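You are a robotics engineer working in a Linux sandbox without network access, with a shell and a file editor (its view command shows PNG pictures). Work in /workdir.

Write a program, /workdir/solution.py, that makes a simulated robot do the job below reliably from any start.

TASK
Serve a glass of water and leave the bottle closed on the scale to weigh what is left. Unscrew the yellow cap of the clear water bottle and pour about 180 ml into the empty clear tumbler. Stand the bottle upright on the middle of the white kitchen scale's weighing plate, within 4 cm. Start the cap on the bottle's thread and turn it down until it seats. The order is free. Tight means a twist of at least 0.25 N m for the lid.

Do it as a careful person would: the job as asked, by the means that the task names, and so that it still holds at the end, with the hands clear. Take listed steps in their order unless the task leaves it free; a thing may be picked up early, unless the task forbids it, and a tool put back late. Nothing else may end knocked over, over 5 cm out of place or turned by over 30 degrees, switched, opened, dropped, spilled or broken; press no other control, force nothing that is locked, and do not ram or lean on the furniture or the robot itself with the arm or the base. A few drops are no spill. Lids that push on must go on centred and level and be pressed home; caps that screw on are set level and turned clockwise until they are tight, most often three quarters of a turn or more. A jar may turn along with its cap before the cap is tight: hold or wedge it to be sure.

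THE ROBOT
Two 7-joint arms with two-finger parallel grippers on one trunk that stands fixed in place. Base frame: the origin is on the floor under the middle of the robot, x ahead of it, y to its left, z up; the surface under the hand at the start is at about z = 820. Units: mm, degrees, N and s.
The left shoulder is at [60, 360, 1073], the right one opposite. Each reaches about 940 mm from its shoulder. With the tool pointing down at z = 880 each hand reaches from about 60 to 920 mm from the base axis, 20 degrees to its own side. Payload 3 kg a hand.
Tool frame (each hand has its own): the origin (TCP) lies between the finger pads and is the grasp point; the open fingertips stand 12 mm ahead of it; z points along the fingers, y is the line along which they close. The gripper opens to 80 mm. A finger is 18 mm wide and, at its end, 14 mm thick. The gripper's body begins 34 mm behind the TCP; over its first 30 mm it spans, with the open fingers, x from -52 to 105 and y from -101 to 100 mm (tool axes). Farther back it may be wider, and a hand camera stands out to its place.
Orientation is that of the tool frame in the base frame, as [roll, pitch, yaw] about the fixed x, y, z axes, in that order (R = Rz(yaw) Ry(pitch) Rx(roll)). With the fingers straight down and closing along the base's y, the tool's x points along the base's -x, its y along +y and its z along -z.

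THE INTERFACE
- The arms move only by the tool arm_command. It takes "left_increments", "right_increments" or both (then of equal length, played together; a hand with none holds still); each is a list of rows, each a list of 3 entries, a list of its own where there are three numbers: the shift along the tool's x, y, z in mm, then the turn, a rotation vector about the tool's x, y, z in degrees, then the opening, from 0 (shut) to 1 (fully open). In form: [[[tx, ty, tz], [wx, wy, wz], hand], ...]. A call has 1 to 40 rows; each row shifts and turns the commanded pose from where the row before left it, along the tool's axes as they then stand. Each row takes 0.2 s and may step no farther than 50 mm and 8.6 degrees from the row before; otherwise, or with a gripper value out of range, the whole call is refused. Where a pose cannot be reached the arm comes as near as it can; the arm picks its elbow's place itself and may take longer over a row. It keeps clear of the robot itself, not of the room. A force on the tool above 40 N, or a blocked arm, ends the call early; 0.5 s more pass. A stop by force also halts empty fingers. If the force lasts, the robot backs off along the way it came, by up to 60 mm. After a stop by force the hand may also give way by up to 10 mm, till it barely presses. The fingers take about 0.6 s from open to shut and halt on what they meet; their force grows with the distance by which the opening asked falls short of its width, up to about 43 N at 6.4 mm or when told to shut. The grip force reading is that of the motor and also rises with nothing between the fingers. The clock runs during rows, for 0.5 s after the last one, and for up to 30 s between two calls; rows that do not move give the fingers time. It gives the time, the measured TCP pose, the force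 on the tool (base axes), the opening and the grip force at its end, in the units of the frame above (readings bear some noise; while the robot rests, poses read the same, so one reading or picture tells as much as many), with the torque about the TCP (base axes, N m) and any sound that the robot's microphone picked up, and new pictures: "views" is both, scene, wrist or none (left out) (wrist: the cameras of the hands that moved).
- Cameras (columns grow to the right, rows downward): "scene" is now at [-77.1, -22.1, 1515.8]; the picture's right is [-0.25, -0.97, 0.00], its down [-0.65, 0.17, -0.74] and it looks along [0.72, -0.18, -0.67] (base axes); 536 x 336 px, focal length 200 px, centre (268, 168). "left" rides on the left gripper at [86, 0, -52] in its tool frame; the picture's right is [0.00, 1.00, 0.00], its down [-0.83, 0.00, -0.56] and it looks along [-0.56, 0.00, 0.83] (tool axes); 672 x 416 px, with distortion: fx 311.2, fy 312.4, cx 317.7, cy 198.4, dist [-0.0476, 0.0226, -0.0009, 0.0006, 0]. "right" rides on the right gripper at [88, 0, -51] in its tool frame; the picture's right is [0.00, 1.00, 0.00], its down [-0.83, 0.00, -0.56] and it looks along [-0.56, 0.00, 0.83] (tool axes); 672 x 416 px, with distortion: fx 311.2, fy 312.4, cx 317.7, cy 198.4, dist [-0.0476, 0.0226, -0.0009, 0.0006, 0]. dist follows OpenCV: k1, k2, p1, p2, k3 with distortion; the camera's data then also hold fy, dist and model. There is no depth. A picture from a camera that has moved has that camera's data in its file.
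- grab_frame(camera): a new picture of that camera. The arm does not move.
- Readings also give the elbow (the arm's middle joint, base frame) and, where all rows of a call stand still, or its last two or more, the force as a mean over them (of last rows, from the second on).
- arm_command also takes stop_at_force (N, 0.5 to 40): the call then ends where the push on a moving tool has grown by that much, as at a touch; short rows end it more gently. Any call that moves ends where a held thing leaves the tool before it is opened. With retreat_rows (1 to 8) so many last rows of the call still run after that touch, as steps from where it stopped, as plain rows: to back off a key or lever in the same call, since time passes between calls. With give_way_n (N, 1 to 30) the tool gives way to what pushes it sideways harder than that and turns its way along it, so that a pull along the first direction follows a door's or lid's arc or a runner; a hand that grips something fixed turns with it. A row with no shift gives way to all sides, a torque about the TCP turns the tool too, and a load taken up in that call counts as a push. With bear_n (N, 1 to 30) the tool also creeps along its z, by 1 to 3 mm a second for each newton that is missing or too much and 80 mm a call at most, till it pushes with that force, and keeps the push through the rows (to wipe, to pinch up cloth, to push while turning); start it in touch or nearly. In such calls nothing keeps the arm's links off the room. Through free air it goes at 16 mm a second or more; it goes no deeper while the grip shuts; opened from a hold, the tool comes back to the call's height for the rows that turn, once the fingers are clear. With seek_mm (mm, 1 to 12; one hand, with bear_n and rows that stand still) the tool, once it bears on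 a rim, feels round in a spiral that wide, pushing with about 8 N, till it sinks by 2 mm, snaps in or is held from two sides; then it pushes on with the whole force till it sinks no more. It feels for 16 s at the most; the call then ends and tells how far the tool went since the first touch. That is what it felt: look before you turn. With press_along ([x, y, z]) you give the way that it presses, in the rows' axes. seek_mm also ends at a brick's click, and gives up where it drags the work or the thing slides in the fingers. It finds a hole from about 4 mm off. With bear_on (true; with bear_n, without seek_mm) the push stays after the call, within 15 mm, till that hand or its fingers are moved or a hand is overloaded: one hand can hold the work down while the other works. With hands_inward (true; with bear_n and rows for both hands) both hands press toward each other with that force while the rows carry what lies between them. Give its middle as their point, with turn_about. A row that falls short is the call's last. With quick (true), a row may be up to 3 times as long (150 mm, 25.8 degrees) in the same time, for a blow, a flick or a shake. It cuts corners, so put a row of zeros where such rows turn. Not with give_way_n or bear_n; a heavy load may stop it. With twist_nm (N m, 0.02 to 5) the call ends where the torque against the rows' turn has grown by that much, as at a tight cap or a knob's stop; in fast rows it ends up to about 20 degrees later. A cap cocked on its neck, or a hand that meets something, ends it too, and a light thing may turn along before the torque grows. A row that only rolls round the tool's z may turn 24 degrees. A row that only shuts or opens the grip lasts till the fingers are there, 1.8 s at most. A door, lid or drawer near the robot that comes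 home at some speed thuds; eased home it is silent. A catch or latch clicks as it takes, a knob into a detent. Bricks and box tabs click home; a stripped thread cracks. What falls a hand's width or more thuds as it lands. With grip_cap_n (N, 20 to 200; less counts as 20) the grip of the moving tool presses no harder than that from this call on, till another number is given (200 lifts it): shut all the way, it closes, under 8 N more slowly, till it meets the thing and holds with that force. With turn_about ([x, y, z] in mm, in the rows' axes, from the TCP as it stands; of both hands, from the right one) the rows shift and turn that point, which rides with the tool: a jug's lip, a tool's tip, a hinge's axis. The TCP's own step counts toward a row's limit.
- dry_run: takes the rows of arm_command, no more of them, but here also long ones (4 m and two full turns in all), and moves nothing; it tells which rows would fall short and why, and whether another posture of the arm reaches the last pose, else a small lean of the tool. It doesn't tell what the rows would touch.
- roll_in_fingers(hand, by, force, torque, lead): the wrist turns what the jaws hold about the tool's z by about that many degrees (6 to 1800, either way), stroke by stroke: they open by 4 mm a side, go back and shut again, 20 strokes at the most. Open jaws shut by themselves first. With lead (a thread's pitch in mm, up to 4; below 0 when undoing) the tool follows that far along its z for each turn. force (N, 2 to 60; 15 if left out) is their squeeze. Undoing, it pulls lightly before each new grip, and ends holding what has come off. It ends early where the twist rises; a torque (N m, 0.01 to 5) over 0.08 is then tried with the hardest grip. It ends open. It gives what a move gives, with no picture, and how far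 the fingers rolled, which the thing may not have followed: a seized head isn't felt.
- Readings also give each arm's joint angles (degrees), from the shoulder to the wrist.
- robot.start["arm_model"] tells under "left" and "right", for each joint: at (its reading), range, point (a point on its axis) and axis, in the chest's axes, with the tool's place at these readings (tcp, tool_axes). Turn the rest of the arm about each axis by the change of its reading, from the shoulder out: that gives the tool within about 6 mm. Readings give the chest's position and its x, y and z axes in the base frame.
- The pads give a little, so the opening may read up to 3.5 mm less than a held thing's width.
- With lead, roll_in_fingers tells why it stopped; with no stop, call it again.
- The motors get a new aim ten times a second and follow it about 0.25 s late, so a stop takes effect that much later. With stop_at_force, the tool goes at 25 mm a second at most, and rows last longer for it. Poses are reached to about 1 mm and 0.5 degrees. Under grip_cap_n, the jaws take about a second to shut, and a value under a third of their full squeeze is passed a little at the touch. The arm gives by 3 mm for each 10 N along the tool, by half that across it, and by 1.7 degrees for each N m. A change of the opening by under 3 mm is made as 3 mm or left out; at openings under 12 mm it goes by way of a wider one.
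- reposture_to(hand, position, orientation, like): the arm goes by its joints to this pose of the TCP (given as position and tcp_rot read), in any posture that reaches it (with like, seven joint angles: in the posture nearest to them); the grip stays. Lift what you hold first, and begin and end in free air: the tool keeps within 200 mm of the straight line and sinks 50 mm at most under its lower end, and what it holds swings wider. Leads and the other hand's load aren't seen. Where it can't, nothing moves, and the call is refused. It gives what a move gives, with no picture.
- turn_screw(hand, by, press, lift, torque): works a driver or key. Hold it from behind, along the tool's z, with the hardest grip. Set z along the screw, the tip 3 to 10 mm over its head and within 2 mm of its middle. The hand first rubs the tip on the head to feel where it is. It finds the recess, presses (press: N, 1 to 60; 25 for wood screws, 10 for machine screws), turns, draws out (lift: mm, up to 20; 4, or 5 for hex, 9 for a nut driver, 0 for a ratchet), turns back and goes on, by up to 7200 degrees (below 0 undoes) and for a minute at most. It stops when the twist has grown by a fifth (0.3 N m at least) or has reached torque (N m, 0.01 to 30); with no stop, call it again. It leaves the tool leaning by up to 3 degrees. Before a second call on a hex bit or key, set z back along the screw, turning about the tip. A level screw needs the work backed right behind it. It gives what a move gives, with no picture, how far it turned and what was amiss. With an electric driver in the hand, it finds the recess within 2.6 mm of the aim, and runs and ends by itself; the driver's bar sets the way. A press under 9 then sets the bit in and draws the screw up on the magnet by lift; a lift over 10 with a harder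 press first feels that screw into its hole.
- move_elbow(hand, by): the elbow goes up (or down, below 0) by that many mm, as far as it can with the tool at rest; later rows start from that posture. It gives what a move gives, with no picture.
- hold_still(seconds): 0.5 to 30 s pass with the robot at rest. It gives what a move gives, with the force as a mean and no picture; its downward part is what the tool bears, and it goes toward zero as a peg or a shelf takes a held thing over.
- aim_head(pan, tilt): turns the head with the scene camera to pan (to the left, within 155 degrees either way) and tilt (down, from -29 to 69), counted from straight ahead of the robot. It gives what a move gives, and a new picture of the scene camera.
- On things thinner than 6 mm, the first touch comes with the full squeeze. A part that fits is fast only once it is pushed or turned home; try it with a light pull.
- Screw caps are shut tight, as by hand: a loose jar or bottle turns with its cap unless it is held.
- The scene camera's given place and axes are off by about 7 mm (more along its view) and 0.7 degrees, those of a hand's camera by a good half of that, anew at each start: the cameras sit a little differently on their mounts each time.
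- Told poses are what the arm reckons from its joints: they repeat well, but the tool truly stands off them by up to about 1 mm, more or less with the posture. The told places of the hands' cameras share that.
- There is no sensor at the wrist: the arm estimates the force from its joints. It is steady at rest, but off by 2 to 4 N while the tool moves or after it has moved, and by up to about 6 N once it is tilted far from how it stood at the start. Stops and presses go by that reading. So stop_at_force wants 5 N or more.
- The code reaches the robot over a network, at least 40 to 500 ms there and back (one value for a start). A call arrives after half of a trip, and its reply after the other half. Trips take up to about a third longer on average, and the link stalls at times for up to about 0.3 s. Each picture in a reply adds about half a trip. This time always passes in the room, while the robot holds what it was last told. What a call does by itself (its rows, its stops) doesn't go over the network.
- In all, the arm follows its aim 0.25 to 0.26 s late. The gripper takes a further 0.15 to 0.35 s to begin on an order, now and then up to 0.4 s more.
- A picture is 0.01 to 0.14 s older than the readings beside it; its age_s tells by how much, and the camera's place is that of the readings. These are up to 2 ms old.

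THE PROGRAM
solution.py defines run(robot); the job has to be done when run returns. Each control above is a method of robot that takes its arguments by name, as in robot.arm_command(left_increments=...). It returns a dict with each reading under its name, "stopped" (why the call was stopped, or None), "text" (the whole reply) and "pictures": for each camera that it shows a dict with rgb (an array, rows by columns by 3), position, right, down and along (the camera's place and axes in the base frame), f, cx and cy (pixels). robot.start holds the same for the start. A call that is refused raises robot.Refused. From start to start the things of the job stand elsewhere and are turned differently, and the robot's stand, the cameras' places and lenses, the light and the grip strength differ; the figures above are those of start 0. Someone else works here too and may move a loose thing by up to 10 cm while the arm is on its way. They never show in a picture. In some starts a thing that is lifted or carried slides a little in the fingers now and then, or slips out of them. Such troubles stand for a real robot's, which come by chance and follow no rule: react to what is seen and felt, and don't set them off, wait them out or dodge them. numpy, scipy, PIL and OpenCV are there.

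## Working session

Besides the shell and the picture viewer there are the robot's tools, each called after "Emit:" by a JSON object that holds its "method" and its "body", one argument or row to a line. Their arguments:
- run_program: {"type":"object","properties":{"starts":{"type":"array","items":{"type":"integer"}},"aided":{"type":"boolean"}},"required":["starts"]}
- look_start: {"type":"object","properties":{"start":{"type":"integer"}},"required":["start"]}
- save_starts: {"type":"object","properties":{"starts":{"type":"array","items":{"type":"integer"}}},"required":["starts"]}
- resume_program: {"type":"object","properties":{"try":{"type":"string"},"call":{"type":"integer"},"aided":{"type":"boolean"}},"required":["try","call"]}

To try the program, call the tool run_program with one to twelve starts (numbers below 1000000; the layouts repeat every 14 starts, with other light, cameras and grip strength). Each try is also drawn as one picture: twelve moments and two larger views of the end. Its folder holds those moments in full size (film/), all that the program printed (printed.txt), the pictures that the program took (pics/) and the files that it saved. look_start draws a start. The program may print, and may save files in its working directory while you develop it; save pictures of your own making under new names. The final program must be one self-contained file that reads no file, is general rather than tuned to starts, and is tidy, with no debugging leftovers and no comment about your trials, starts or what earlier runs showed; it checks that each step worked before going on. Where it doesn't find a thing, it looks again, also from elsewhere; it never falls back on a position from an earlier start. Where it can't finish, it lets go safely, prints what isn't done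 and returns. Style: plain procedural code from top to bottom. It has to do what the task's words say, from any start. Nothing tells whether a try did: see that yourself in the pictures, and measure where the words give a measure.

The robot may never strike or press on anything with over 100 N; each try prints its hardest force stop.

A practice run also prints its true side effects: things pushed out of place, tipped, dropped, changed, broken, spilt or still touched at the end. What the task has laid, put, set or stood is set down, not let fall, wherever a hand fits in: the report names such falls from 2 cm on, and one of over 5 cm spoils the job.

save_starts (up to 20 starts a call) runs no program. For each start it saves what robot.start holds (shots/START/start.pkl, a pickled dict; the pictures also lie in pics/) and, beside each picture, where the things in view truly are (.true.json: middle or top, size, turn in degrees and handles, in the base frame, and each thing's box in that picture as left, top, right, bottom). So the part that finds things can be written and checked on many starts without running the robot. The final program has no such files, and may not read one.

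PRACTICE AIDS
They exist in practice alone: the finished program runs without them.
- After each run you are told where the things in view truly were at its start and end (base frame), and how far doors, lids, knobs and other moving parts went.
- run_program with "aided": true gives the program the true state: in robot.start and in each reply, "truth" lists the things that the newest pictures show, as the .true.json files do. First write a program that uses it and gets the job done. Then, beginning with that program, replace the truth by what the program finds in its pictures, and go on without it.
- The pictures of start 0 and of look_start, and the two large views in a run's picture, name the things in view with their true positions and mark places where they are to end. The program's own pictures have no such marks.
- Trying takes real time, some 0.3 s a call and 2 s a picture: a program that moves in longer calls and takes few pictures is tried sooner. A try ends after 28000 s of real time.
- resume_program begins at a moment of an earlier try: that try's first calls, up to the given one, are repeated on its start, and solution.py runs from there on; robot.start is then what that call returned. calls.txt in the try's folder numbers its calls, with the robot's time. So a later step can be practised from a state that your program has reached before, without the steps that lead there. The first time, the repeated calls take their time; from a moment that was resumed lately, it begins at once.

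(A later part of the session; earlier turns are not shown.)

```bash
cd /workdir; cat src/b_*.py
```

```text
# ---------------------------------------------------------------- pictures

def project(cam, points):
    """Pixels of points in the base frame; points far out of sight land off the picture."""
    d = points - cam["position"]
    depth = np.maximum(d @ cam["along"], 1.0)
    x, y = d @ cam["right"] / depth, d @ cam["down"] / depth
    k1, k2, p1, p2, k3 = cam["dist"]
    r2 = np.minimum(x * x + y * y, 4.0)
    gain = 1 + r2 * (k1 + r2 * (k2 + r2 * k3))
    u = x * gain + 2 * p1 * x * y + p2 * (r2 + 2 * x * x)
    v = y * gain + p1 * (r2 + 2 * y * y) + 2 * p2 * x * y
    return np.stack([cam["cx"] + cam["f"] * u, cam["cy"] + cam["fy"] * v], -1)


def on_plane(cam, pixel, point, normal=UP):
    """Where a pixel's ray meets the plane through the point."""
    lens = np.array([[cam["f"], 0, cam["cx"]], [0, cam["fy"], cam["cy"]], [0, 0, 1]])
    x, y = cv2.undistortPoints(np.array([[pixel]], float), lens, np.array(cam["dist"], float))[0, 0]
    ray = cam["along"] + x * cam["right"] + y * cam["down"]
    return cam["position"] + ray * ((point - cam["position"]) @ normal) / (ray @ normal)


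def sample(cam, image, points):
    """The image's values at a two-dimensional array of points in the base frame."""
    pixels = project(cam, points).astype(np.float32)
    return cv2.remap(image.astype(np.float32), pixels[..., 0], pixels[..., 1], cv2.INTER_LINEAR)


def table_grid(z, step):
    x, y = np.meshgrid(np.arange(500, 1040, step), np.arange(-440, 640, step), indexing="ij")
    return np.stack([x, y, np.full(x.shape, z)], -1)


def blur(image, sigma):
    return cv2.GaussianBlur(image, (0, 0), sigma)


def morph(image, operation, size):
    disc = cv2.getStructuringElement(cv2.MORPH_ELLIPSE, (size, size))
    return cv2.morphologyEx(image.astype(np.float32), operation, disc)


def blobs(mask, least):
    """The (column, row) pixels of each connected patch, the largest first."""
    count, labels, stats, _ = cv2.connectedComponentsWithStats(mask.astype(np.uint8))
    patches = [np.argwhere(labels == k)[:, ::-1] for k in range(1, count) if stats[k, 4] >= least]
    return sorted(patches, key=len, reverse=True)


def developed(picture, mount):
    """The picture with its colour cast and its camera's mounting error taken out."""
    image = picture["rgb"].astype(np.float32) + 1
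    grey = image.mean(2)
    white = np.median(image[grey >= np.median(grey)], axis=0)
    return {**remounted(picture, mount), "image": image / white}


def remounted(cam, mount):
    axes = np.column_stack([cam["right"], cam["down"], cam["along"]])
    right, down, along = (axes @ turned(mount[3:], 1)).T
    return {**cam, "position": cam["position"] + axes @ mount[:3],
            "right": right, "down": down, "along": along}


def mounting_error(picture, pose):
    """Shift and turn of a hand's camera, from where its open finger pads appear."""
    image = blur(developed(picture, np.zeros(6))["image"], 0.8)
    seen = []
    for first, last in ((60, 300), (340, 630)):
        part = image[230:, first:last]
        light = part.max(2)
        dark = light < 0.55 * np.percentile(light, 4) + 0.45 * np.median(light)
        mask = dark & (part[..., 1] < 1.35 * part[..., 0])
        patches = blobs(morph(morph(mask, cv2.MORPH_CLOSE, 3), cv2.MORPH_OPEN, 13), 500)
        if not patches:
            return np.zeros(6)
        seen.append(patches[0].mean(0) + [first, 230])
    pads = pose[0] + PADS @ pose[1].T
    spread = [2.5, 2.5, 5, 0.25, 0.25, 0.25]
    return least_squares(
        lambda m: np.r_[2 * (project(remounted(picture, m), pads) - seen).ravel(), m / spread],
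        np.zeros(6)).x


def yellow(cam):
    r, g, b = blur(cam["image"], 0.6).transpose(2, 0, 1)
    return (b < 0.52 * r) & (g > 0.55 * r) & (g < 0.92 * r) & (r > 0.2)


def greenness(cam):
    r, g, b = blur(cam["image"], 0.9).transpose(2, 0, 1)
    return 1 - (r + b) / (2 * g)


def find_bottle(cam, level, capped):
    """The foot of the bottle that stands on this level, or None.

    It is known by the outline of its yellow cap or, when open, by the near side of the yellow
    ring on its neck.
    """
    shape = CAP_SHAPE if capped else RING_SHAPE
    mask = yellow(cam)
    best, least = None, 2.0 if capped else 0.9
    for patch in blobs(morph(mask, cv2.MORPH_CLOSE, 5), 40):
        foot = on_plane(cam, patch.mean(0), UP * level + shape.mean(0)) - shape.mean(0)
        cut = patch.min() < 2 or (patch.max(0) + 3 > mask.shape[::-1]).any()
        if cut or not 520 < foot[0] < 1020:
            continue
        near = heading(project(cam, foot + UP * (RING - 10)) - project(cam, foot + UP * RING))
        angles = np.radians(near + (np.arange(0, 360, 20) if capped else np.arange(-80, 81, 16)))
        ways = np.array([np.cos(angles), np.sin(angles)])
        reach = (patch @ ways).max(0) + 0.3
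        fit = least_squares(lambda d: (project(cam, shape + foot + [*d, 0]) @ ways).max(0) - reach, [0, 0])
        foot = foot + [*fit.x, 0]
        mm_per_pixel = abs((foot + UP * RING - cam["position"]) @ cam["along"]) / cam["f"]
        misfit = np.sqrt(np.mean(fit.fun ** 2)) * mm_per_pixel
        if misfit < least:
            best, least = foot, misfit
    return best


def find_mouth(cam, pose, expected, capped):
    """The middle of the held bottle's mouth in the left tool's frame, by the yellow on its neck."""
    below = MOUTH - (CAP_SHAPE if capped else RING_SHAPE)[:, 2].mean()
    for patch in blobs(morph(yellow(cam), cv2.MORPH_CLOSE, 9), 25):
        place = on_plane(cam, (patch.min(0) + patch.max(0)) / 2, pose[0], pose[1][:, 1])
        width = np.ptp(patch, axis=0).max() * np.linalg.norm(place - cam["position"]) / cam["f"]
        mouth = (place - pose[0]) @ pose[1] + [below, 0, 0]
        if 20 < width < 45 and np.allclose(mouth, expected, atol=[45, 1, 30], rtol=0):
            return mouth
    return None


def find_held_cap(cam, pose):
    """How far the cap has shifted in the right fingers, in the tool's frame, or None."""
    r, _, b = blur(cam["image"], 0.8).transpose(2, 0, 1)
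    mask = (r - b > np.maximum(0.45 * morph(r - b, cv2.MORPH_DILATE, 7), 0.05)) & (b < 0.7 * r)
    patches = blobs(morph(morph(mask, cv2.MORPH_CLOSE, 5), cv2.MORPH_OPEN, 41), 3000)
    if not patches:
        return None
    angles = np.radians(np.r_[30:151:10, 210:331:10])
    ways = np.array([np.cos(angles), np.sin(angles)])
    reach = (patches[0] @ ways).max(0)
    return least_squares(
        lambda d: (project(cam, pose[0] + (HELD_CAP_SHAPE + d) @ pose[1].T) @ ways).max(0) - reach,
        np.zeros(3), loss="soft_l1").x * [1, 0, 1]


def find_tumbler(cam):
    """The middle of the tumbler's rim, which shows as a thin dark circle, or None."""
    ridges = morph(np.log(blur(cam["image"].mean(2), 0.8)), cv2.MORPH_BLACKHAT, 9)
    grid = table_grid(RIM, 2)
    radius = np.hypot(*np.mgrid[-50:51:2, -50:51:2]) - RIM_RADIUS
    on, beside = abs(radius) < 1.5, abs(abs(radius) - 8) < 2
    score = cv2.filter2D(sample(cam, np.tanh(ridges / 0.12), grid), -1, on / on.sum() - beside / beside.sum())
    if score.max() < 0.5:
        return None
    return grid[np.unravel_index(score.argmax(), score.shape)]


def find_scale(cam):
    """The middle of the display and the scale's rotation, or None.

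    The display is a pale green field with the dark tare button to its right.
    """
    grid = table_grid(PLATE, 1)
    green = sample(cam, greenness(cam), grid)
    grey = blur(sample(cam, cam["image"].mean(2), grid), 1)
    field = morph(morph((green > 0.045) & (green < 0.2), cv2.MORPH_OPEN, 3), cv2.MORPH_CLOSE, 11)
    dark = morph(grey < 0.6 * morph(grey, cv2.MORPH_CLOSE, 31), cv2.MORPH_CLOSE, 7)
    buttons = [patch.mean(0) for patch in blobs(dark, 150) if np.ptp(patch, axis=0).max() < 25]
    for patch in blobs(field, 900):
        middle, sides, _ = cv2.minAreaRect(patch.astype(np.float32))
        for button in buttons:
            if np.allclose(sorted(sides), [24, 60], atol=7) and abs(apart(button, middle) - 55) < 5:
                display = grid[0, 0] + [middle[1], middle[0], 0]
                return display, turned(UP, heading((button - middle)[::-1]) + 90)
    return None


def read_weight(cam):
    """The grams on the scale's display, or None."""
    scale = find_scale(cam)
    if scale is None:
        return None
    figures = [cv2.resize(np.array([list(row) for row in rows.split()], np.float32), (32, 44)) for rows in FIGURES]
    across, down = (np.mgrid[-4:36, -4:48].transpose(0, 2, 1) + 0.5) * 11 / 32
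    for left_edges in ((25.6, 14.6, 3.6), (20.1, 9.1)):
        scores = []
        for edge in left_edges:
            cell = scale[0] + np.stack([9.9 - down, edge - across, 0 * down], -1) @ scale[1].T
            ink = -sample(cam, cam["image"][..., 1], cell)
            scores.append([cv2.matchTemplate(ink, figure, cv2.TM_CCOEFF_NORMED).max() for figure in figures])
        print("   OCR", np.argmax(scores, 1), (100 * np.sort(scores, 1)[:, :-3:-1]).round().tolist())  # debug
        if np.max(scores, 1).min() > 0.8:
            return int("".join(map(str, np.argmax(scores, 1))))
    return None


def find_spray(cams):
    """The spray bottle's axis: where all the views see green at the height of its collar."""
    grid = table_grid(COLLAR, 3)
    green = np.all([sample(cam, morph(greenness(cam) > 0.3, cv2.MORPH_DILATE, 5), grid) > 0.5
                    for cam in cams], axis=0)
    return np.median(grid[green], axis=0) if green.sum() > 10 else None
```

```bash
cd /workdir; cat src/c_*.py src/d_*.py
```

```text
# ---------------------------------------------------------------- the robot

def pose_of(bot, hand):
    rotation = Rotation.from_euler("xyz", bot.now[hand + "_tcp_rot"], degrees=True)
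    return np.array(bot.now[hand + "_position"]), rotation.as_matrix()


def holds(bot, hand):
    return 4 < bot.now[hand + "_gripper_width"] - 80 * bot.opening[hand] < 15


def rows_along(bot, hand, path, step, turn):
    rows, last = [], pose_of(bot, hand)
    for goal in path:
        angle = np.degrees(Rotation.from_matrix(last[1].T @ goal[1]).magnitude())
        count = int(np.ceil(max(np.linalg.norm(goal[0] - last[0]) / step, angle / turn, 1)))
        for pose in between(last, goal, count):
            spin = Rotation.from_matrix(last[1].T @ pose[1]).as_rotvec(degrees=True)
            rows.append([((pose[0] - last[0]) @ last[1]).tolist(), spin.tolist(), bot.opening[hand]])
            last = pose
    return rows


def play(bot, hand, rows, **options):
    """Run the rows; returns why they were stopped, or None."""
    for first in range(0, len(rows), 40):
        had_bottle = holds(bot, "left")
        bot.now = bot.robot.arm_command(**{hand + "_increments": rows[first:first + 40]}, **options)
        if had_bottle and (not holds(bot, "left") or hand == "left" and "left the tool" in bot.now["text"]):
            raise Slipped("the bottle slipped out of the fingers")
        if bot.now["stopped"]:
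            break
    return bot.now["stopped"]


def move(bot, hand, path, step=45, turn=8):
    """Go through free air along the poses."""
    stopped = play(bot, hand, rows_along(bot, hand, path, step, turn))
    if stopped or np.linalg.norm(pose_of(bot, hand)[0] - path[-1][0]) > 12:
        raise Trouble(f"the {hand} hand did not get where it should ({stopped})")


def feel(bot, hand, goal, force, step=3):
    """Creep toward the pose; tells whether something was met on the way."""
    return bool(play(bot, hand, rows_along(bot, hand, [goal], step, 2), stop_at_force=force))


def reachable(bot, hand, path):
    reply = bot.robot.dry_run(**{hand + "_increments": rows_along(bot, hand, path, 2000, 120)})
    return "short" not in reply["text"]


def roll(bot, degrees, step=22, lead=0.0, **options):
    """Turn the right hand clockwise about its fingers, advancing by the lead each turn."""
    count = int(abs(degrees) / step) + 1
    row = [[0, 0, lead * degrees / count / 360], [0, 0, degrees / count], bot.opening["right"]]
    return play(bot, "right", [row] * count, **options)


def wrist_angle(bot):
    return bot.now["right_joint angles"][6]


def grip(bot, hand, opening):
    bot.opening[hand] = opening
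    bot.now = bot.robot.arm_command(**{hand + "_increments": [[[0, 0, 0], [0, 0, 0], opening]]})


def look(bot, hand):
    return developed(bot.robot.grab_frame(camera=hand)["pictures"][hand], bot.mount[hand])


# ---------------------------------------------------------------- ways for the left hand

def beside(foot, azimuth, height, back=0):
    """The left hand's pose at a height on the bottle, drawn back from the grasp by so much."""
    rotation = sideways(azimuth)
    return foot + UP * height - rotation[:, 2] * (3 + back), rotation


def over_glass(rim, azimuth, tilt, mouth, level=POUR_LEVEL):
    """The pose that pours with the lip a little short of the glass's middle."""
    rotation = sideways(azimuth)
    place = rim - rotation @ [0, mouth[0] + 8, mouth[2]]
    return np.array([*place[:2], level]), rotation @ turned(UP, tilt)


def forearm(pose):
    """Points on the left wrist and forearm, which bulge out behind the hand, to its left and below."""
    upper_arm, lower_arm, ahead = 327, 393, pose[1][:, 2]
    hub = joint = pose[0] - 207 * ahead
    for _ in range(2):
        span = SHOULDER["left"] - joint
        reach = np.linalg.norm(span)
        bend = np.arccos(min((lower_arm ** 2 + reach ** 2 - upper_arm ** 2) / (2 * lower_arm * reach), 1))
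        rise = np.arcsin(span[2] / reach) + bend + np.radians(12)
        arm = turned(UP, heading(span)) @ [np.cos(rise), 0, np.sin(rise)]
        axis = np.cross(arm, ahead) / np.linalg.norm(np.cross(arm, ahead))
        joint = hub + 88 * np.cross(ahead, axis)
    return joint + FOREARM_SHAPE @ [arm, np.cross(axis, arm), axis]


def clearance(bot, seen, path, shape):
    """The least gap between the left arm, with a shape on its hand, and the glass or the spray bottle.

    A way that takes the forearm down among the low things on the table has none.
    """
    ends = [pose_of(bot, "left"), *path]
    poses = [pose for a, b in zip(ends, path) for pose in between(a, b, 2 + int(apart(a[0], b[0]) / 50))]
    arm = np.vstack([forearm(pose) for pose in poses])
    points = np.vstack([arm] + [place + shape @ rotation.T for place, rotation in poses])
    gap = 0 if ((arm[:, 0] > TABLE_EDGE) & (arm[:, 2] < TABLE + 35)).any() else np.inf
    for axis, radius, top in ((seen.glass, RIM_RADIUS + 1, RIM + 1), (seen.spray, SPRAY_RADIUS, SPRAY_TOP)):
        if axis is not None:
            out = np.stack([np.hypot(*(points - axis)[:, :2].T) - radius, points[:, 2] - top])
            gap = min(gap, (np.hypot(*np.maximum(out, 0)) + np.minimum(out.max(0), 0)).min())
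    return gap


def azimuths(place):
    """Finger directions for the left hand at a place, each with its cost.

    The wrist can't point the fingers straight away from the shoulder; it works best a little
    to the left of that.
    """
    easiest = heading(place - SHOULDER["left"]) + 28
    return [(easiest + off, abs(off) / 4) for off in range(-10, 61, 5)]


def choose(bot, seen, options, shape):
    """Of the options (cost, path, result), the result of the best that is clear and in reach."""
    gaps = [clearance(bot, seen, path, shape) for _, path, _ in options]
    for gap, (_, path, result) in sorted(zip(gaps, options), key=lambda o: o[1][0] - min(o[0], 30)):
        if gap > 3 and reachable(bot, "left", path):
            print("   CHOSE", result, round(gap, 1))  # debug
            return result
    raise Trouble("the left hand has no clear way")


def hand_with_bottle(seen):
    return np.vstack([HAND_SHAPE, (BOTTLE_SHAPE - UP * MOUTH) @ sideways(0) + seen.mouth])


def grip_height(seen):
    return MOUTH - seen.mouth[0]
```

```bash
cd /workdir; cat src/e_*.py; cat dev/wrap.py
```

```text
# ---------------------------------------------------------------- looking around

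def lookouts(bot, target):
    """The right hand's poses from which its camera sees a place past the left arm."""
    for swing, distance in ((55, 280), (35, 300), (15, 280), (45, 420), (0, 400)):
        away = turned(UP, heading(target - SHOULDER["right"]) + swing)[:, 0]
        view = aimed(np.array([*(target - away * distance)[:2], LOOKOUT]), target)
        if reachable(bot, "right", [view]):
            yield view


def search(bot, find, target, what):
    """Look at a place with the right hand's camera, from one side after another."""
    for view in lookouts(bot, target):
        if apart(pose_of(bot, "right")[0], view[0]) > 10:
            move(bot, "right", [view])
        found = find(look(bot, "right"))
        print("   SEEN", what, found)  # debug
        if found is not None:
            return found
    raise Trouble(f"the {what} is not to be seen")


def first_found(find, cams):
    return next((found for found in map(find, cams) if found is not None), None)


def plate_middle(seen):
    display, facing = seen.scale
    return display + facing @ [103, 0, 0]


def park(bot, seen):
    """The right hand waits beside the scale, out of the left hand's way."""
    for view in lookouts(bot, seen.scale[0] + UP * 60):
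        return move(bot, "right", [view])


def spot_bottle(seen, cam):
    """The foot of the bottle that stands on the plate or on the table, or None."""
    display, facing = seen.scale
    for level in (PLATE, TABLE):
        foot = find_bottle(cam, level, not seen.open)
        if foot is not None and (abs((foot - display) @ facing - [85, 0, 0]) < [115, 95, 50]).all() == (level == PLATE):
            return foot
    return None


def look_again(bot, seen):
    """Note where the bottle and the glass stand now; returns the left hand's picture."""
    cam = look(bot, "left")
    glass, foot = find_tumbler(cam), spot_bottle(seen, cam)
    print("   SEEN bottle", foot, "glass", glass)  # debug
    if glass is not None and apart(glass, seen.glass) > 10:
        seen.glass = glass
    if foot is None:
        foot = search(bot, lambda view: spot_bottle(seen, view), seen.bottle + UP * MOUTH, "bottle")
    seen.bottle = foot
    return cam


def survey(bot, seen):
    """Turn the left hand sideways and find the scale, the bottle, the glass and the spray bottle."""
    cams = [developed(bot.robot.start["pictures"][hand], bot.mount[hand]) for hand in ("right", "left")]
    move(bot, "right", [aimed(np.array([520, -130, 1280]), [800, 150, 900])])
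    ready = Rotation.from_matrix(sideways(20) @ turned([0, 1, 0], -15))
    bot.now = bot.robot.reposture_to(
        hand="left", position=[560, 210, 1180], orientation=ready.as_euler("xyz", degrees=True).tolist(),
        like=[16, 39, 4, 103, -132, 58, -29])
    cams = [look(bot, "left"), look(bot, "right"), *cams]
    seen.spray = find_spray(cams[:2])
    for what, find in (("scale", find_scale), ("bottle", lambda cam: spot_bottle(seen, cam)), ("glass", find_tumbler)):
        found = first_found(find, cams)
        setattr(seen, what, search(bot, find, np.array([770, 0, RIM]), what) if found is None else found)
    print("   SEEN", seen.bottle, seen.glass, plate_middle(seen), seen.spray)  # debug


# ---------------------------------------------------------------- the bottle

def take_bottle(bot, seen, grips):
    """Take the standing bottle from the side, at the first of the heights that has a good way."""
    for _ in range(6):
        foot, glass = seen.bottle, seen.glass
        azimuth, height = choose(bot, seen, [
            (cost + 22 * rank,
             [beside(foot, azimuth, 255, 70), beside(foot, azimuth, height, 60), beside(foot, azimuth, height)],
             (azimuth, height))
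            for rank, height in enumerate(grips) for azimuth, cost in azimuths(foot)], HAND_SHAPE)
        for level in (255, max(height, 170)):
            move(bot, "left", [beside(seen.bottle, azimuth, level, 70)])
            look_again(bot, seen)
            if max(apart(seen.bottle, foot), apart(seen.glass, glass)) > 15:
                break
        else:
            move(bot, "left", [beside(seen.bottle, azimuth, height, 60)], step=30)
            move(bot, "left", [beside(seen.bottle, azimuth, height)], step=20)
            grip(bot, "left", ON_CAP if height == TOP_GRIP else ON_BOTTLE)
            if holds(bot, "left"):
                seen.mouth = np.array([MOUTH - height, 0, 3])
                return
            draw_back(bot)
        move(bot, "left", [beside(foot, azimuth, 255, 70)])
    raise Trouble("the bottle could not be taken")


def draw_back(bot):
    grip(bot, "left", 1)
    place, rotation = pose_of(bot, "left")
    move(bot, "left", [(place - rotation[:, 2] * 60, rotation)], step=25)


def spot_mouth(bot, seen, cam):
    return find_mouth(cam, pose_of(bot, "left"), seen.mouth, not seen.open)


def lift_bottle(bot, seen):
    """Lift the bottle higher than the glass, and higher yet by what it has slid in the fingers."""
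    start, height = pose_of(bot, "left"), grip_height(seen)
    move(bot, "left", [raised(start, 12)], step=6)
    move(bot, "left", [raised(start, CARRY_LEVEL - seen.bottle[2])], step=25)
    if height != TOP_GRIP:
        mouth = np.array([*seen.bottle[:2], CARRY_LEVEL + MOUTH])
        seen.mouth = search(bot, lambda cam: spot_mouth(bot, seen, cam), mouth, "bottle's neck")
        if grip_height(seen) > height + 5:
            move(bot, "left", [raised(pose_of(bot, "left"), grip_height(seen) - height)], step=25)


def set_down(bot, seen, foot):
    """Lower the held bottle till it stands on this place."""
    azimuth, height = heading(pose_of(bot, "left")[1][:, 2]), grip_height(seen)
    if pose_of(bot, "left")[0][2] > foot[2] + height + 45:
        move(bot, "left", [beside(foot, azimuth, height + 45)], step=25)
    for _ in range(4):
        before = pose_of(bot, "left")[0][2]
        if not feel(bot, "left", beside(foot, azimuth, height - 15), 5):
            break
        reached = pose_of(bot, "left")[0][2]
        if reached < foot[2] + height + 6 or before - reached < 3:
            seen.bottle = foot
            return
    raise Trouble("the bottle did not come to stand")


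def stand_on_scale(bot, seen):
    """Carry the lifted bottle over the plate's middle and set it down."""
    height = grip_height(seen)
    park(bot, seen)
    for _ in range(4):
        middle = plate_middle(seen)
        nearer = turned(UP, heading(SHOULDER["left"] - middle))[:, 0]
        foot, azimuth = choose(bot, seen, [
            (cost + off, [beside(foot, azimuth, height + CARRY_LEVEL - PLATE), beside(foot, azimuth, height),
                          beside(foot, azimuth, height, 60), beside(foot, azimuth, 155, 180)], (foot, azimuth))
            for off in (0, 20) for foot in [middle + nearer * off] for azimuth, cost in azimuths(foot)],
            hand_with_bottle(seen))
        move(bot, "left", [beside(foot, azimuth, height + CARRY_LEVEL - PLATE)], step=35)
        seen.scale = search(bot, find_scale, seen.scale[0] + UP * 60, "scale")
        if apart(plate_middle(seen), middle) < 10:
            return set_down(bot, seen, foot)
    raise Trouble("the scale does not stay in its place")


def weigh(bot, seen):
    """Let go of the bottle on the scale; returns its weight without the cap."""
    draw_back(bot)
    azimuth = heading(pose_of(bot, "left")[1][:, 2])
    for height, back in ((155, 180), (160, 150), (190, 200)):
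        move(bot, "left", [beside(seen.bottle, azimuth, height, back)], step=35)
        cam = look_again(bot, seen)
        seen.scale, grams = find_scale(cam) or seen.scale, read_weight(cam)
        if grams is not None:
            break
    else:
        grams = search(bot, read_weight, seen.scale[0], "weight")
    print("   WEIGHT", grams, "off", apart(seen.bottle, plate_middle(seen)))  # debug
    return grams if seen.open else grams - CAP_WEIGHT


def on_middle(seen):
    return apart(seen.bottle, plate_middle(seen)) < 32


def bring_to_scale(bot, seen, tilts=None):
    """Take the bottle to the scale, by way of the glass if tilts are given; returns its weight."""
    for _ in range(5):
        try:
            if not holds(bot, "left"):
                take_bottle(bot, seen, (POUR_GRIP, CARRY_GRIP) if seen.open else (CARRY_GRIP, TOP_GRIP))
            lift_bottle(bot, seen)
            if tilts:
                pour(bot, seen, *tilts)
                tilts = None
            stand_on_scale(bot, seen)
        except Slipped:
            print("The bottle slipped out of the fingers; looking for it.")
            seen.bottle = np.array([*pose_of(bot, "left")[0][:2], seen.bottle[2]])
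            draw_back(bot)
            continue
        grams = weigh(bot, seen)
        if on_middle(seen):
            return grams
    raise Trouble("the bottle could not be stood on the middle of the plate")


# ---------------------------------------------------------------- the water

def pour(bot, seen, first, last):
    """Tilt the bottle over the glass, slowly from the first tilt to the last, and let it run out."""
    high = CARRY_LEVEL + grip_height(seen)

    def pose(tilt, level=POUR_LEVEL):
        return over_glass(seen.glass, azimuth, tilt, seen.mouth, level)

    def glass_and_mouth(cam):
        glass, mouth = find_tumbler(cam), spot_mouth(bot, seen, cam)
        return None if glass is None or mouth is None else (glass, mouth)

    for _ in range(4):
        rim = seen.glass
        azimuth = choose(bot, seen, [
            (cost, [over_glass(rim, azimuth, tilt, seen.mouth, level) for tilt, level in
                    ((0, high), (30, high), (DRY_TILT, POUR_LEVEL), (last, POUR_LEVEL))], azimuth)
            for azimuth, cost in azimuths(rim + [0, 128, 0])], hand_with_bottle(seen))
        move(bot, "left", [pose(0, high)], step=30)
        seen.glass = search(bot, find_tumbler, rim + UP * 130, "glass")
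        if apart(seen.glass, rim) > 15:
            continue
        move(bot, "left", [pose(30, high), pose(DRY_TILT)], step=15, turn=5)
        glass, seen.mouth = search(bot, glass_and_mouth, rim + UP * 130, "glass")
        if apart(glass, rim) < 15:
            seen.glass = glass
            move(bot, "left", [pose(DRY_TILT), pose(first)], step=10, turn=2.5)
            rows = rows_along(bot, "left", [pose(last)], 5, 0.4)
            play(bot, "left", rows + [[[0, 0, 0], [0, 0, 0], ON_BOTTLE]] * 15)
            print("   TILT", np.degrees(np.arccos(pose_of(bot, "left")[1][2, 0])).round(2), "asked", last)  # debug
            return move(bot, "left", [pose(DRY_TILT), pose(30, high), pose(0, high)], step=15, turn=5)
        move(bot, "left", [pose(30, high), pose(0, high)], step=15, turn=5)
        seen.glass = glass
    raise Trouble("the glass does not stay in its place")


def serve(bot, seen, full):
    """Pour, weigh and top up till the glass has its serving; returns how much it has."""
    grams, error = full, 0
    for _ in range(4):
        now, then = np.interp([grams, full - SERVING], WEIGHTS, TILTS)
        grams = bring_to_scale(bot, seen, (now + error - 4, then + error))
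        error = np.clip(then + error - np.interp(grams, WEIGHTS, TILTS), -2, 2)
        if full - grams > SERVING - 15:
            break
    return full - grams


# ---------------------------------------------------------------- the cap

def centre_over(bot, seen, azimuth, by):
    """Hover over the neck and measure it from two opposite sides, so that camera errors cancel.

    Returns the right hand's pose on a seated cap.
    """
    for _ in range(3):
        move(bot, "right", [(seen.bottle + UP * (CAP_GRIP + 45), downward(azimuth))])
        first = spot_bottle(seen, look(bot, "right"))
        roll(bot, by)
        second = spot_bottle(seen, look(bot, "right"))
        print("   SEEN neck", first, second)  # debug
        if first is not None and second is not None and apart(first, second) < 8:
            seen.bottle = (first + second) / 2
            return seen.bottle + UP * CAP_GRIP, downward(azimuth - by)
        roll(bot, -by)
        azimuth += 10 * np.sign(by)
    raise Trouble("the bottle's neck is not to be seen")


def comes_off(bot):
    """Pull lightly on the cap; where the thread still has it, the hand goes back."""
    start = pose_of(bot, "right")
    if not feel(bot, "right", raised(start, 14), 8):
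        return True
    move(bot, "right", [start])
    return False


def take_cap(bot, place, wrist):
    """Take a fresh grip on the cap on the bottle, with the wrist turned to this angle."""
    grip(bot, "right", 0.6)
    move(bot, "right", [(place, pose_of(bot, "right")[1])], step=10)
    roll(bot, wrist - wrist_angle(bot))
    grip(bot, "right", ON_CAP)
    if not holds(bot, "right"):
        raise Trouble("the cap is not between the fingers")


def leave_neck(bot):
    move(bot, "right", [raised(pose_of(bot, "right"), 35)], step=20)
    roll(bot, -55 - wrist_angle(bot))


def unscrew(bot, seen):
    """Turn the cap off the held bottle and keep it in the right hand."""
    seat = centre_over(bot, seen, 85, 180)
    move(bot, "right", [raised(seat, 20)])
    for stroke in range(4):
        take_cap(bot, seat[0] + UP * stroke * LEAD * 300 / 360, 105)
        roll(bot, -30, step=5, lead=LEAD)
        roll(bot, -270, step=12, lead=LEAD)
        if comes_off(bot):
            seen.open = True
            leave_neck(bot)
            return park(bot, seen)
    raise Trouble("the cap does not come off")


def start_cap(bot, seen):
    """Set the cap on the held bottle's neck and catch the thread; returns the place of its seat."""
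    for nudge in (0, 2.5, -2.5, 0):
        place, rotation = centre_over(bot, seen, 28, -180)
        shift = find_held_cap(look(bot, "right"), pose_of(bot, "right"))
        print("   SEEN cap", shift)  # debug
        if shift is None or not holds(bot, "right"):
            raise Trouble("the cap is not in the fingers")
        shift[0] += nudge
        seat = place - rotation @ shift, rotation
        move(bot, "right", [raised(seat, 17)])
        feel(bot, "right", raised(seat, -3), 6, step=2)
        print("   TOUCH", pose_of(bot, "right")[0][2] - seat[0][2])  # debug
        if pose_of(bot, "right")[0][2] < seat[0][2] + 7:
            wrist = wrist_angle(bot)
            play(bot, "right", [[[0, 0, 0.5], [0, 0, 0], ON_CAP]])
            if roll(bot, 170, step=8, lead=LEAD, twist_nm=0.5, turn_about=shift.tolist()):
                roll(bot, wrist - 10 - wrist_angle(bot), step=8, lead=LEAD, turn_about=shift.tolist())
            if not comes_off(bot):
                seen.open = False
                return place
        leave_neck(bot)
    raise Trouble("the cap does not start on the thread")


def screw_on(bot, seen):
    """Start the cap and turn it down till it resists the twist twice running."""
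    place = start_cap(bot, seen)
    for _ in range(3):
        take_cap(bot, place + UP, -140)
        if roll(bot, 150, step=4, lead=LEAD / 2, twist_nm=0.5) and roll(bot, 20, step=1.5, twist_nm=0.45):
            grip(bot, "right", 0.6)
            leave_neck(bot)
            return park(bot, seen)
    raise Trouble("the cap does not get tight")


# ---------------------------------------------------------------- giving up

def put_bottle_back(bot, seen):
    """Stand a held bottle where it last stood."""
    if holds(bot, "left"):
        place, rotation = pose_of(bot, "left")
        azimuth, high = heading(rotation[:, 2]), CARRY_LEVEL + grip_height(seen)
        if apart(place, seen.bottle) > 15:
            move(bot, "left", [(np.array([*place[:2], high]), sideways(azimuth)),
                               beside(seen.bottle, azimuth, high - seen.bottle[2])], step=20, turn=5)
        set_down(bot, seen, seen.bottle)
        draw_back(bot)


def put_cap_away(bot, seen):
    """Leave a held cap on its thread if it is started, else lay it on a free part of the table."""
    if holds(bot, "right") and seen.open:
        things = [seen.bottle, seen.glass, plate_middle(seen), pose_of(bot, "left")[0]]
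        spots = sorted(block((620, 880), (-200, 200), (TABLE + 30, TABLE + 30)),
                       key=lambda spot: -min(apart(spot, thing) for thing in things))
        for spot in spots[:40]:
            low = spot, downward(45)
            if reachable(bot, "right", [raised(low, 330), low]):
                move(bot, "right", [raised(pose_of(bot, "right"), 45), raised(low, 330), low], step=30)
                feel(bot, "right", raised(low, -22), 6)
                break
        else:
            raise Trouble("there is no free place for the cap")
    grip(bot, "right", 0.6)
    move(bot, "right", [raised(pose_of(bot, "right"), 45)], step=20)


def let_go_safely(bot, seen):
    for put_down in (put_bottle_back, put_cap_away):
        try:
            put_down(bot, seen)
        except (Trouble, bot.robot.Refused) as trouble:
            print(f"Could not let go: {trouble}.")


# ---------------------------------------------------------------- the job

def run(robot):
    bot = SimpleNamespace(robot=robot, now=robot.start, opening={"left": 1, "right": 1})
    bot.mount = {hand: mounting_error(robot.start["pictures"][hand], pose_of(bot, hand)) for hand in SHOULDER}
    seen = SimpleNamespace(bottle=None, mouth=None, open=False, glass=None, scale=None, spray=None)
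    undone = ["pouring the water", "closing the bottle", "leaving it on the middle of the scale"]
    try:
        survey(bot, seen)
        full = bring_to_scale(bot, seen)
        take_bottle(bot, seen, (POUR_GRIP,))
        unscrew(bot, seen)
        served = serve(bot, seen, full)
        print(f"The glass holds {served} ml.")
        if abs(served - SERVING) < 25:
            undone.remove("pouring the water")
        take_bottle(bot, seen, (POUR_GRIP,))
        screw_on(bot, seen)
        undone.remove("closing the bottle")
        left = weigh(bot, seen)
        if not on_middle(seen):
            left = bring_to_scale(bot, seen)
        print(f"The closed bottle weighs {left + CAP_WEIGHT} g.")
        undone.remove("leaving it on the middle of the scale")
    except (Trouble, robot.Refused) as trouble:
        print(f"Stopped: {trouble}.")
        let_go_safely(bot, seen)
    print("Not done: " + "; ".join(undone) + "." if undone else "Done.")


import time as _time
np.set_printoptions(precision=1, suppress=True, linewidth=200)
TRUTH = {}; JOINTS = False
class Logged:
    def __init__(s, robot):
        s.r = robot; s.start = robot.start; s.Refused = robot.Refused; s.n = 0; s.w0 = _time.time(); s.truth(robot.start)
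    def truth(s, r):
        t = r.get('truth') or []
        t = t.get('things', t) if isinstance(t, dict) else t
        for o in t:
            v = (o.get('centre') or o.get('top'), o.get('yaw'), o.get('tilt'))
            if o['name'] in ('water bottle', 'tumbler', 'lid', 'kitchen scale pan', 'spray bottle', 'sponge') and TRUTH.get(o['name']) != v:
                print('      TRUE', o['name'], *v)
            TRUTH[o['name']] = v
    def __getattr__(s, name):
        f = getattr(s.r, name)
        def call(**k):
            r = f(**k); s.n += 1
            hand = k.get('hand') or k.get('camera') or ('left' if 'left_increments' in k else 'right')
            rows = k.get(hand + '_increments')
            opt = {a: b for a, b in k.items() if not a.endswith('increments') and a not in ('hand', 'camera', 'position', 'orientation', 'like')}
            line = '%3d %s %s %s %s' % (s.n, name.replace('arm_command', 'arm'), hand[0].upper(), len(rows) if rows else '', opt or '')
            if hand + '_position' in r:
                line += ' t%.1f w%d p%s e%s F%s M%s g%s q7 %s' % (r['t'], _time.time() - s.w0, r[hand + '_position'], r[hand + '_tcp_rot'], r[hand + '_contact_force'], r[hand + '_ft_torque'], [r['left_gripper_width'], r['right_gripper_width']], r[hand + '_joint angles'][6])
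            if JOINTS and hand + '_position' in r: line += ' Q%s E%s' % (r[hand + '_joint angles'], r[hand + '_elbow'])
            print(line.replace(', ', ' '))
            if r.get('stopped'): print('      STOP', r['stopped'][:150])
            if name != 'grab_frame':
                ex = [l for l in r['text'].split('\n') if l and not l.startswith(('left_', 'right_', 't:', 'chest', 'head', 'left joints', 'right joints', 'stopped'))]
                if ex: print('      TEXT', ' | '.join(ex)[:400])
            s.truth(r)
            return r
        return call
_run = run
def run(robot):
    _run(Logged(robot))
```

```bash
cd /workdir; grep -v -E "TEXT every row|dry_run" runs/013_start100/printed.txt | cut -c1-220 | tail -75
```

```text
      TRUE lid [748.0, -182.0, 1051.0] 37.0 0
   TOUCH 4.383533941823089
110 arm R 1  t134.1 w341 p[747.2 -182.1 1056.0] e[-180.0 0.0 28.3] F[-1.2 3.1 0.4] M[-0.25 -0.09 -0.09] g[58.0 30.8] q7 -187.0
111 arm R 22 {'twist_nm': 0.5 'turn_about': [-0.13069540117195622 0.0 -0.3835339418230789]} t139.1 w358 p[748.1 -182.2 1054.1] e[-179.8 -0.2 -141.8] F[0.0 4.1 3.7] M[-0.28 -0.17 -0.03] g[58.0 30.8] q7 -23.7
      TRUE water bottle [747.0, -183.0, 944.0] 95.0 0
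      TRUE lid [747.0, -183.0, 1049.0] -133.0 0
112 arm R 5 {'stop_at_force': 8} t140.6 w362 p[748.0 -182.3 1057.3] e[-179.9 -0.1 -141.5] F[-2.1 2.4 -1.8] M[-0.07 -0.28 -0.01] g[60.0 30.8] q7 -24.0
      STOP stopped in row 5 (right hand): the force on the tool changed by as much as was asked; the commanded pose now lies on the row's line, as far along as t
      TRUE water bottle [748.0, -183.0, 948.0] 97.0 0
      TRUE lid [747.0, -184.0, 1052.0] -133.0 0
113 arm R 1  t141.3 w363 p[748.2 -182.5 1055.6] e[-180.0 -0.1 -142.0] F[-2.0 2.5 3.3] M[-0.12 -0.19 -0.08] g[60.0 30.8] q7 -23.6
      TRUE water bottle [747.0, -183.0, 946.0] 97.0 0
      TRUE lid [748.0, -184.0, 1051.0] -134.0 0
114 arm R 1  t142.4 w365 p[748.3 -182.4 1054.3] e[-179.9 -0.1 -142.0] F[-1.6 2.2 0.7] M[0.01 -0.17 -0.1] g[60.0 47.7] q7 -23.6
      TRUE water bottle [747.0, -183.0, 948.0] 97.0 0
      TRUE lid [747.0, -184.0, 1053.0] -134.0 0
115 arm R 1  t143.1 w366 p[747.0 -183.7 1053.0] e[-179.9 -0.1 -142.0] F[-0.9 2.1 0.6] M[-0.08 -0.01 -0.06] g[60.0 47.7] q7 -23.7
      TRUE lid [747.0, -184.0, 1052.0] -134.0 0
116 arm R 6  t144.9 w369 p[746.4 -182.2 1053.2] e[179.8 -0.1 -25.4] F[-0.2 2.7 -0.1] M[-0.28 -0.03 -0.12] g[60.0 47.7] q7 -134.9
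      TRUE water bottle [748.0, -183.0, 948.0] 97.0 0
      TRUE lid [747.0, -183.0, 1052.0] -134.0 0
117 arm R 1  t146.1 w372 p[746.7 -183.2 1052.9] e[179.8 -0.1 -25.6] F[0.0 2.8 0.4] M[-0.34 0.0 0.0] g[60.0 30.8] q7 -134.7
      TRUE water bottle [747.0, -183.0, 948.0] 97.0 0
      TRUE lid [747.0, -184.0, 1052.0] -134.0 0
118 arm R 38 {'twist_nm': 0.5} t152.7 w386 p[747.4 -182.5 1051.9] e[180.0 -0.1 -126.6] F[-0.1 2.5 1.0] M[-0.11 0.07 0.07] g[58.0 30.8] q7 -37.9
      STOP stopped in row 27 (right hand): the torque grew by the amount asked; the commanded pose is now the measured one
      TRUE water bottle [748.0, -183.0, 948.0] 95.0 1
      TRUE lid [747.0, -183.0, 1051.0] 126.0 1
119 arm R 14 {'twist_nm': 0.45} t154.1 w389 p[747.5 -182.8 1050.9] e[179.9 -0.1 -128.8] F[-1.5 1.8 0.8] M[-0.1 -0.22 0.15] g[58.0 30.8] q7 -35.9
      STOP stopped in row 3 (right hand): the torque grew by the amount asked; the commanded pose is now the measured one
      TRUE water bottle [748.0, -184.0, 947.0] 94.0 0
      TRUE lid [747.0, -184.0, 1051.0] 124.0 0
120 arm R 1  t155.3 w390 p[747.7 -182.6 1051.1] e[179.9 -0.1 -128.8] F[-1.1 2.0 0.9] M[-0.15 -0.19 0.05] g[58.0 47.9] q7 -35.9
      TRUE water bottle [748.0, -183.0, 947.0] 94.0 0
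      TRUE lid [747.0, -183.0, 1050.0] 124.0 0
121 arm R 2  t156.2 w392 p[747.4 -183.0 1086.6] e[179.9 -0.1 -128.7] F[-0.6 2.9 1.1] M[-0.38 -0.03 -0.1] g[58.0 47.9] q7 -35.9
      TRUE lid [747.0, -183.0, 1051.0] 124.0 0
122 arm R 1  t157.0 w393 p[747.6 -183.0 1086.3] e[179.9 -0.2 -109.4] F[-0.5 2.9 1.9] M[-0.27 -0.15 0.02] g[58.0 47.9] q7 -54.5
124 arm R 7  t159.0 w396 p[583.8 -362.0 1214.3] e[180.0 3.8 -108.3] F[-0.3 0.9 1.0] M[-0.04 -0.12 -0.14] g[58.0 47.9] q7 -73.8
      TRUE lid [748.0, -183.0, 1051.0] 124.0 0
125 arm L 1  t160.2 w397 p[745.7 -183.2 935.6] e[10.7 -89.7 157.4] F[4.8 3.8 1.9] M[-0.06 0.37 -0.05] g[80.0 47.9] q7 -35.7
      TRUE water bottle [741.0, -191.0, 947.0] 103.0 1
      TRUE lid [741.0, -190.0, 1050.0] 133.0 1
126 arm L 3  t161.3 w399 p[686.9 -170.4 935.6] e[11.2 -89.7 156.8] F[2.9 3.6 1.5] M[0.3 0.31 -0.14] g[80.0 47.9] q7 -30.5
      TRUE water bottle [683.0, -178.0, 947.0] 103.0 1
      TRUE lid [683.0, -176.0, 1050.0] 133.0 1
127 arm L 4  t162.8 w401 p[568.6 -144.6 993.2] e[19.2 -89.7 148.8] F[2.7 4.3 3.6] M[-0.03 0.14 -0.06] g[80.0 47.9] q7 -29.4
      TRUE water bottle [645.0, -178.0, 944.0] 89.0 0
      TRUE lid [645.0, -178.0, 1048.0] 120.0 0
128 grab_frame L  
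   SEEN bottle [ 645.8 -181.4  838. ] glass [802.  52. 911.]
129 arm L 3  t164.7 w404 p[495.8 -150.1 997.5] e[133.7 -89.6 34.5] F[2.0 4.5 2.5] M[0.11 0.38 -0.12] g[80.0 47.9] q7 -30.2
130 grab_frame L  
   SEEN bottle [ 648.6 -181.7  838. ] glass None
131 arm L 2  t166.4 w407 p[449.9 -139.5 1028.4] e[-99.1 -89.6 -93.0] F[2.8 2.2 2.6] M[0.03 0.22 0.24] g[80.0 47.9] q7 -32.7
132 grab_frame L  
   SEEN bottle [ 647.1 -180.8  838. ] glass None
134 grab_frame R  
   SEEN weight None
136 arm R 3  t168.6 w411 p[513.1 -349.1 1210.6] e[-179.7 1.4 -128.4] F[-0.4 1.0 -0.2] M[0.02 -0.09 -0.05] g[80.0 47.9] q7 -51.7
137 grab_frame R  
   SEEN weight None
139 arm R 3  t170.2 w413 p[478.7 -285.3 1209.5] e[179.9 -0.6 -148.1] F[0.7 2.0 0.8] M[-0.14 0.07 -0.17] g[80.0 47.9] q7 -25.6
140 grab_frame R  
   SEEN weight None
142 arm R 5  t173.0 w416 p[492.9 -467.6 1225.6] e[180.0 10.8 -117.7] F[-1.8 1.0 0.5] M[-0.2 -0.33 -0.05] g[80.0 47.9] q7 -77.9
143 grab_frame R  
   SEEN weight None
145 arm R 6  t175.2 w419 p[351.7 -271.6 1223.6] e[-179.8 9.7 -163.4] F[-0.8 1.3 -0.1] M[-0.16 -0.16 -0.23] g[80.0 47.9] q7 -15.2
146 grab_frame R  
   SEEN weight None
Stopped: the weight is not to be seen.
147 arm R 1  t177.2 w421 p[351.8 -271.7 1224.7] e[179.9 9.6 -163.0] F[-0.8 1.0 0.6] M[-0.13 -0.03 -0.16] g[80.0 47.9] q7 -15.6
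148 arm R 3  t178.3 w423 p[351.0 -272.9 1269.6] e[179.9 9.6 -163.1] F[-0.1 1.6 -0.9] M[-0.08 -0.03 -0.2] g[80.0 47.9] q7 -14.9
Not done: leaving it on the middle of the scale.
```

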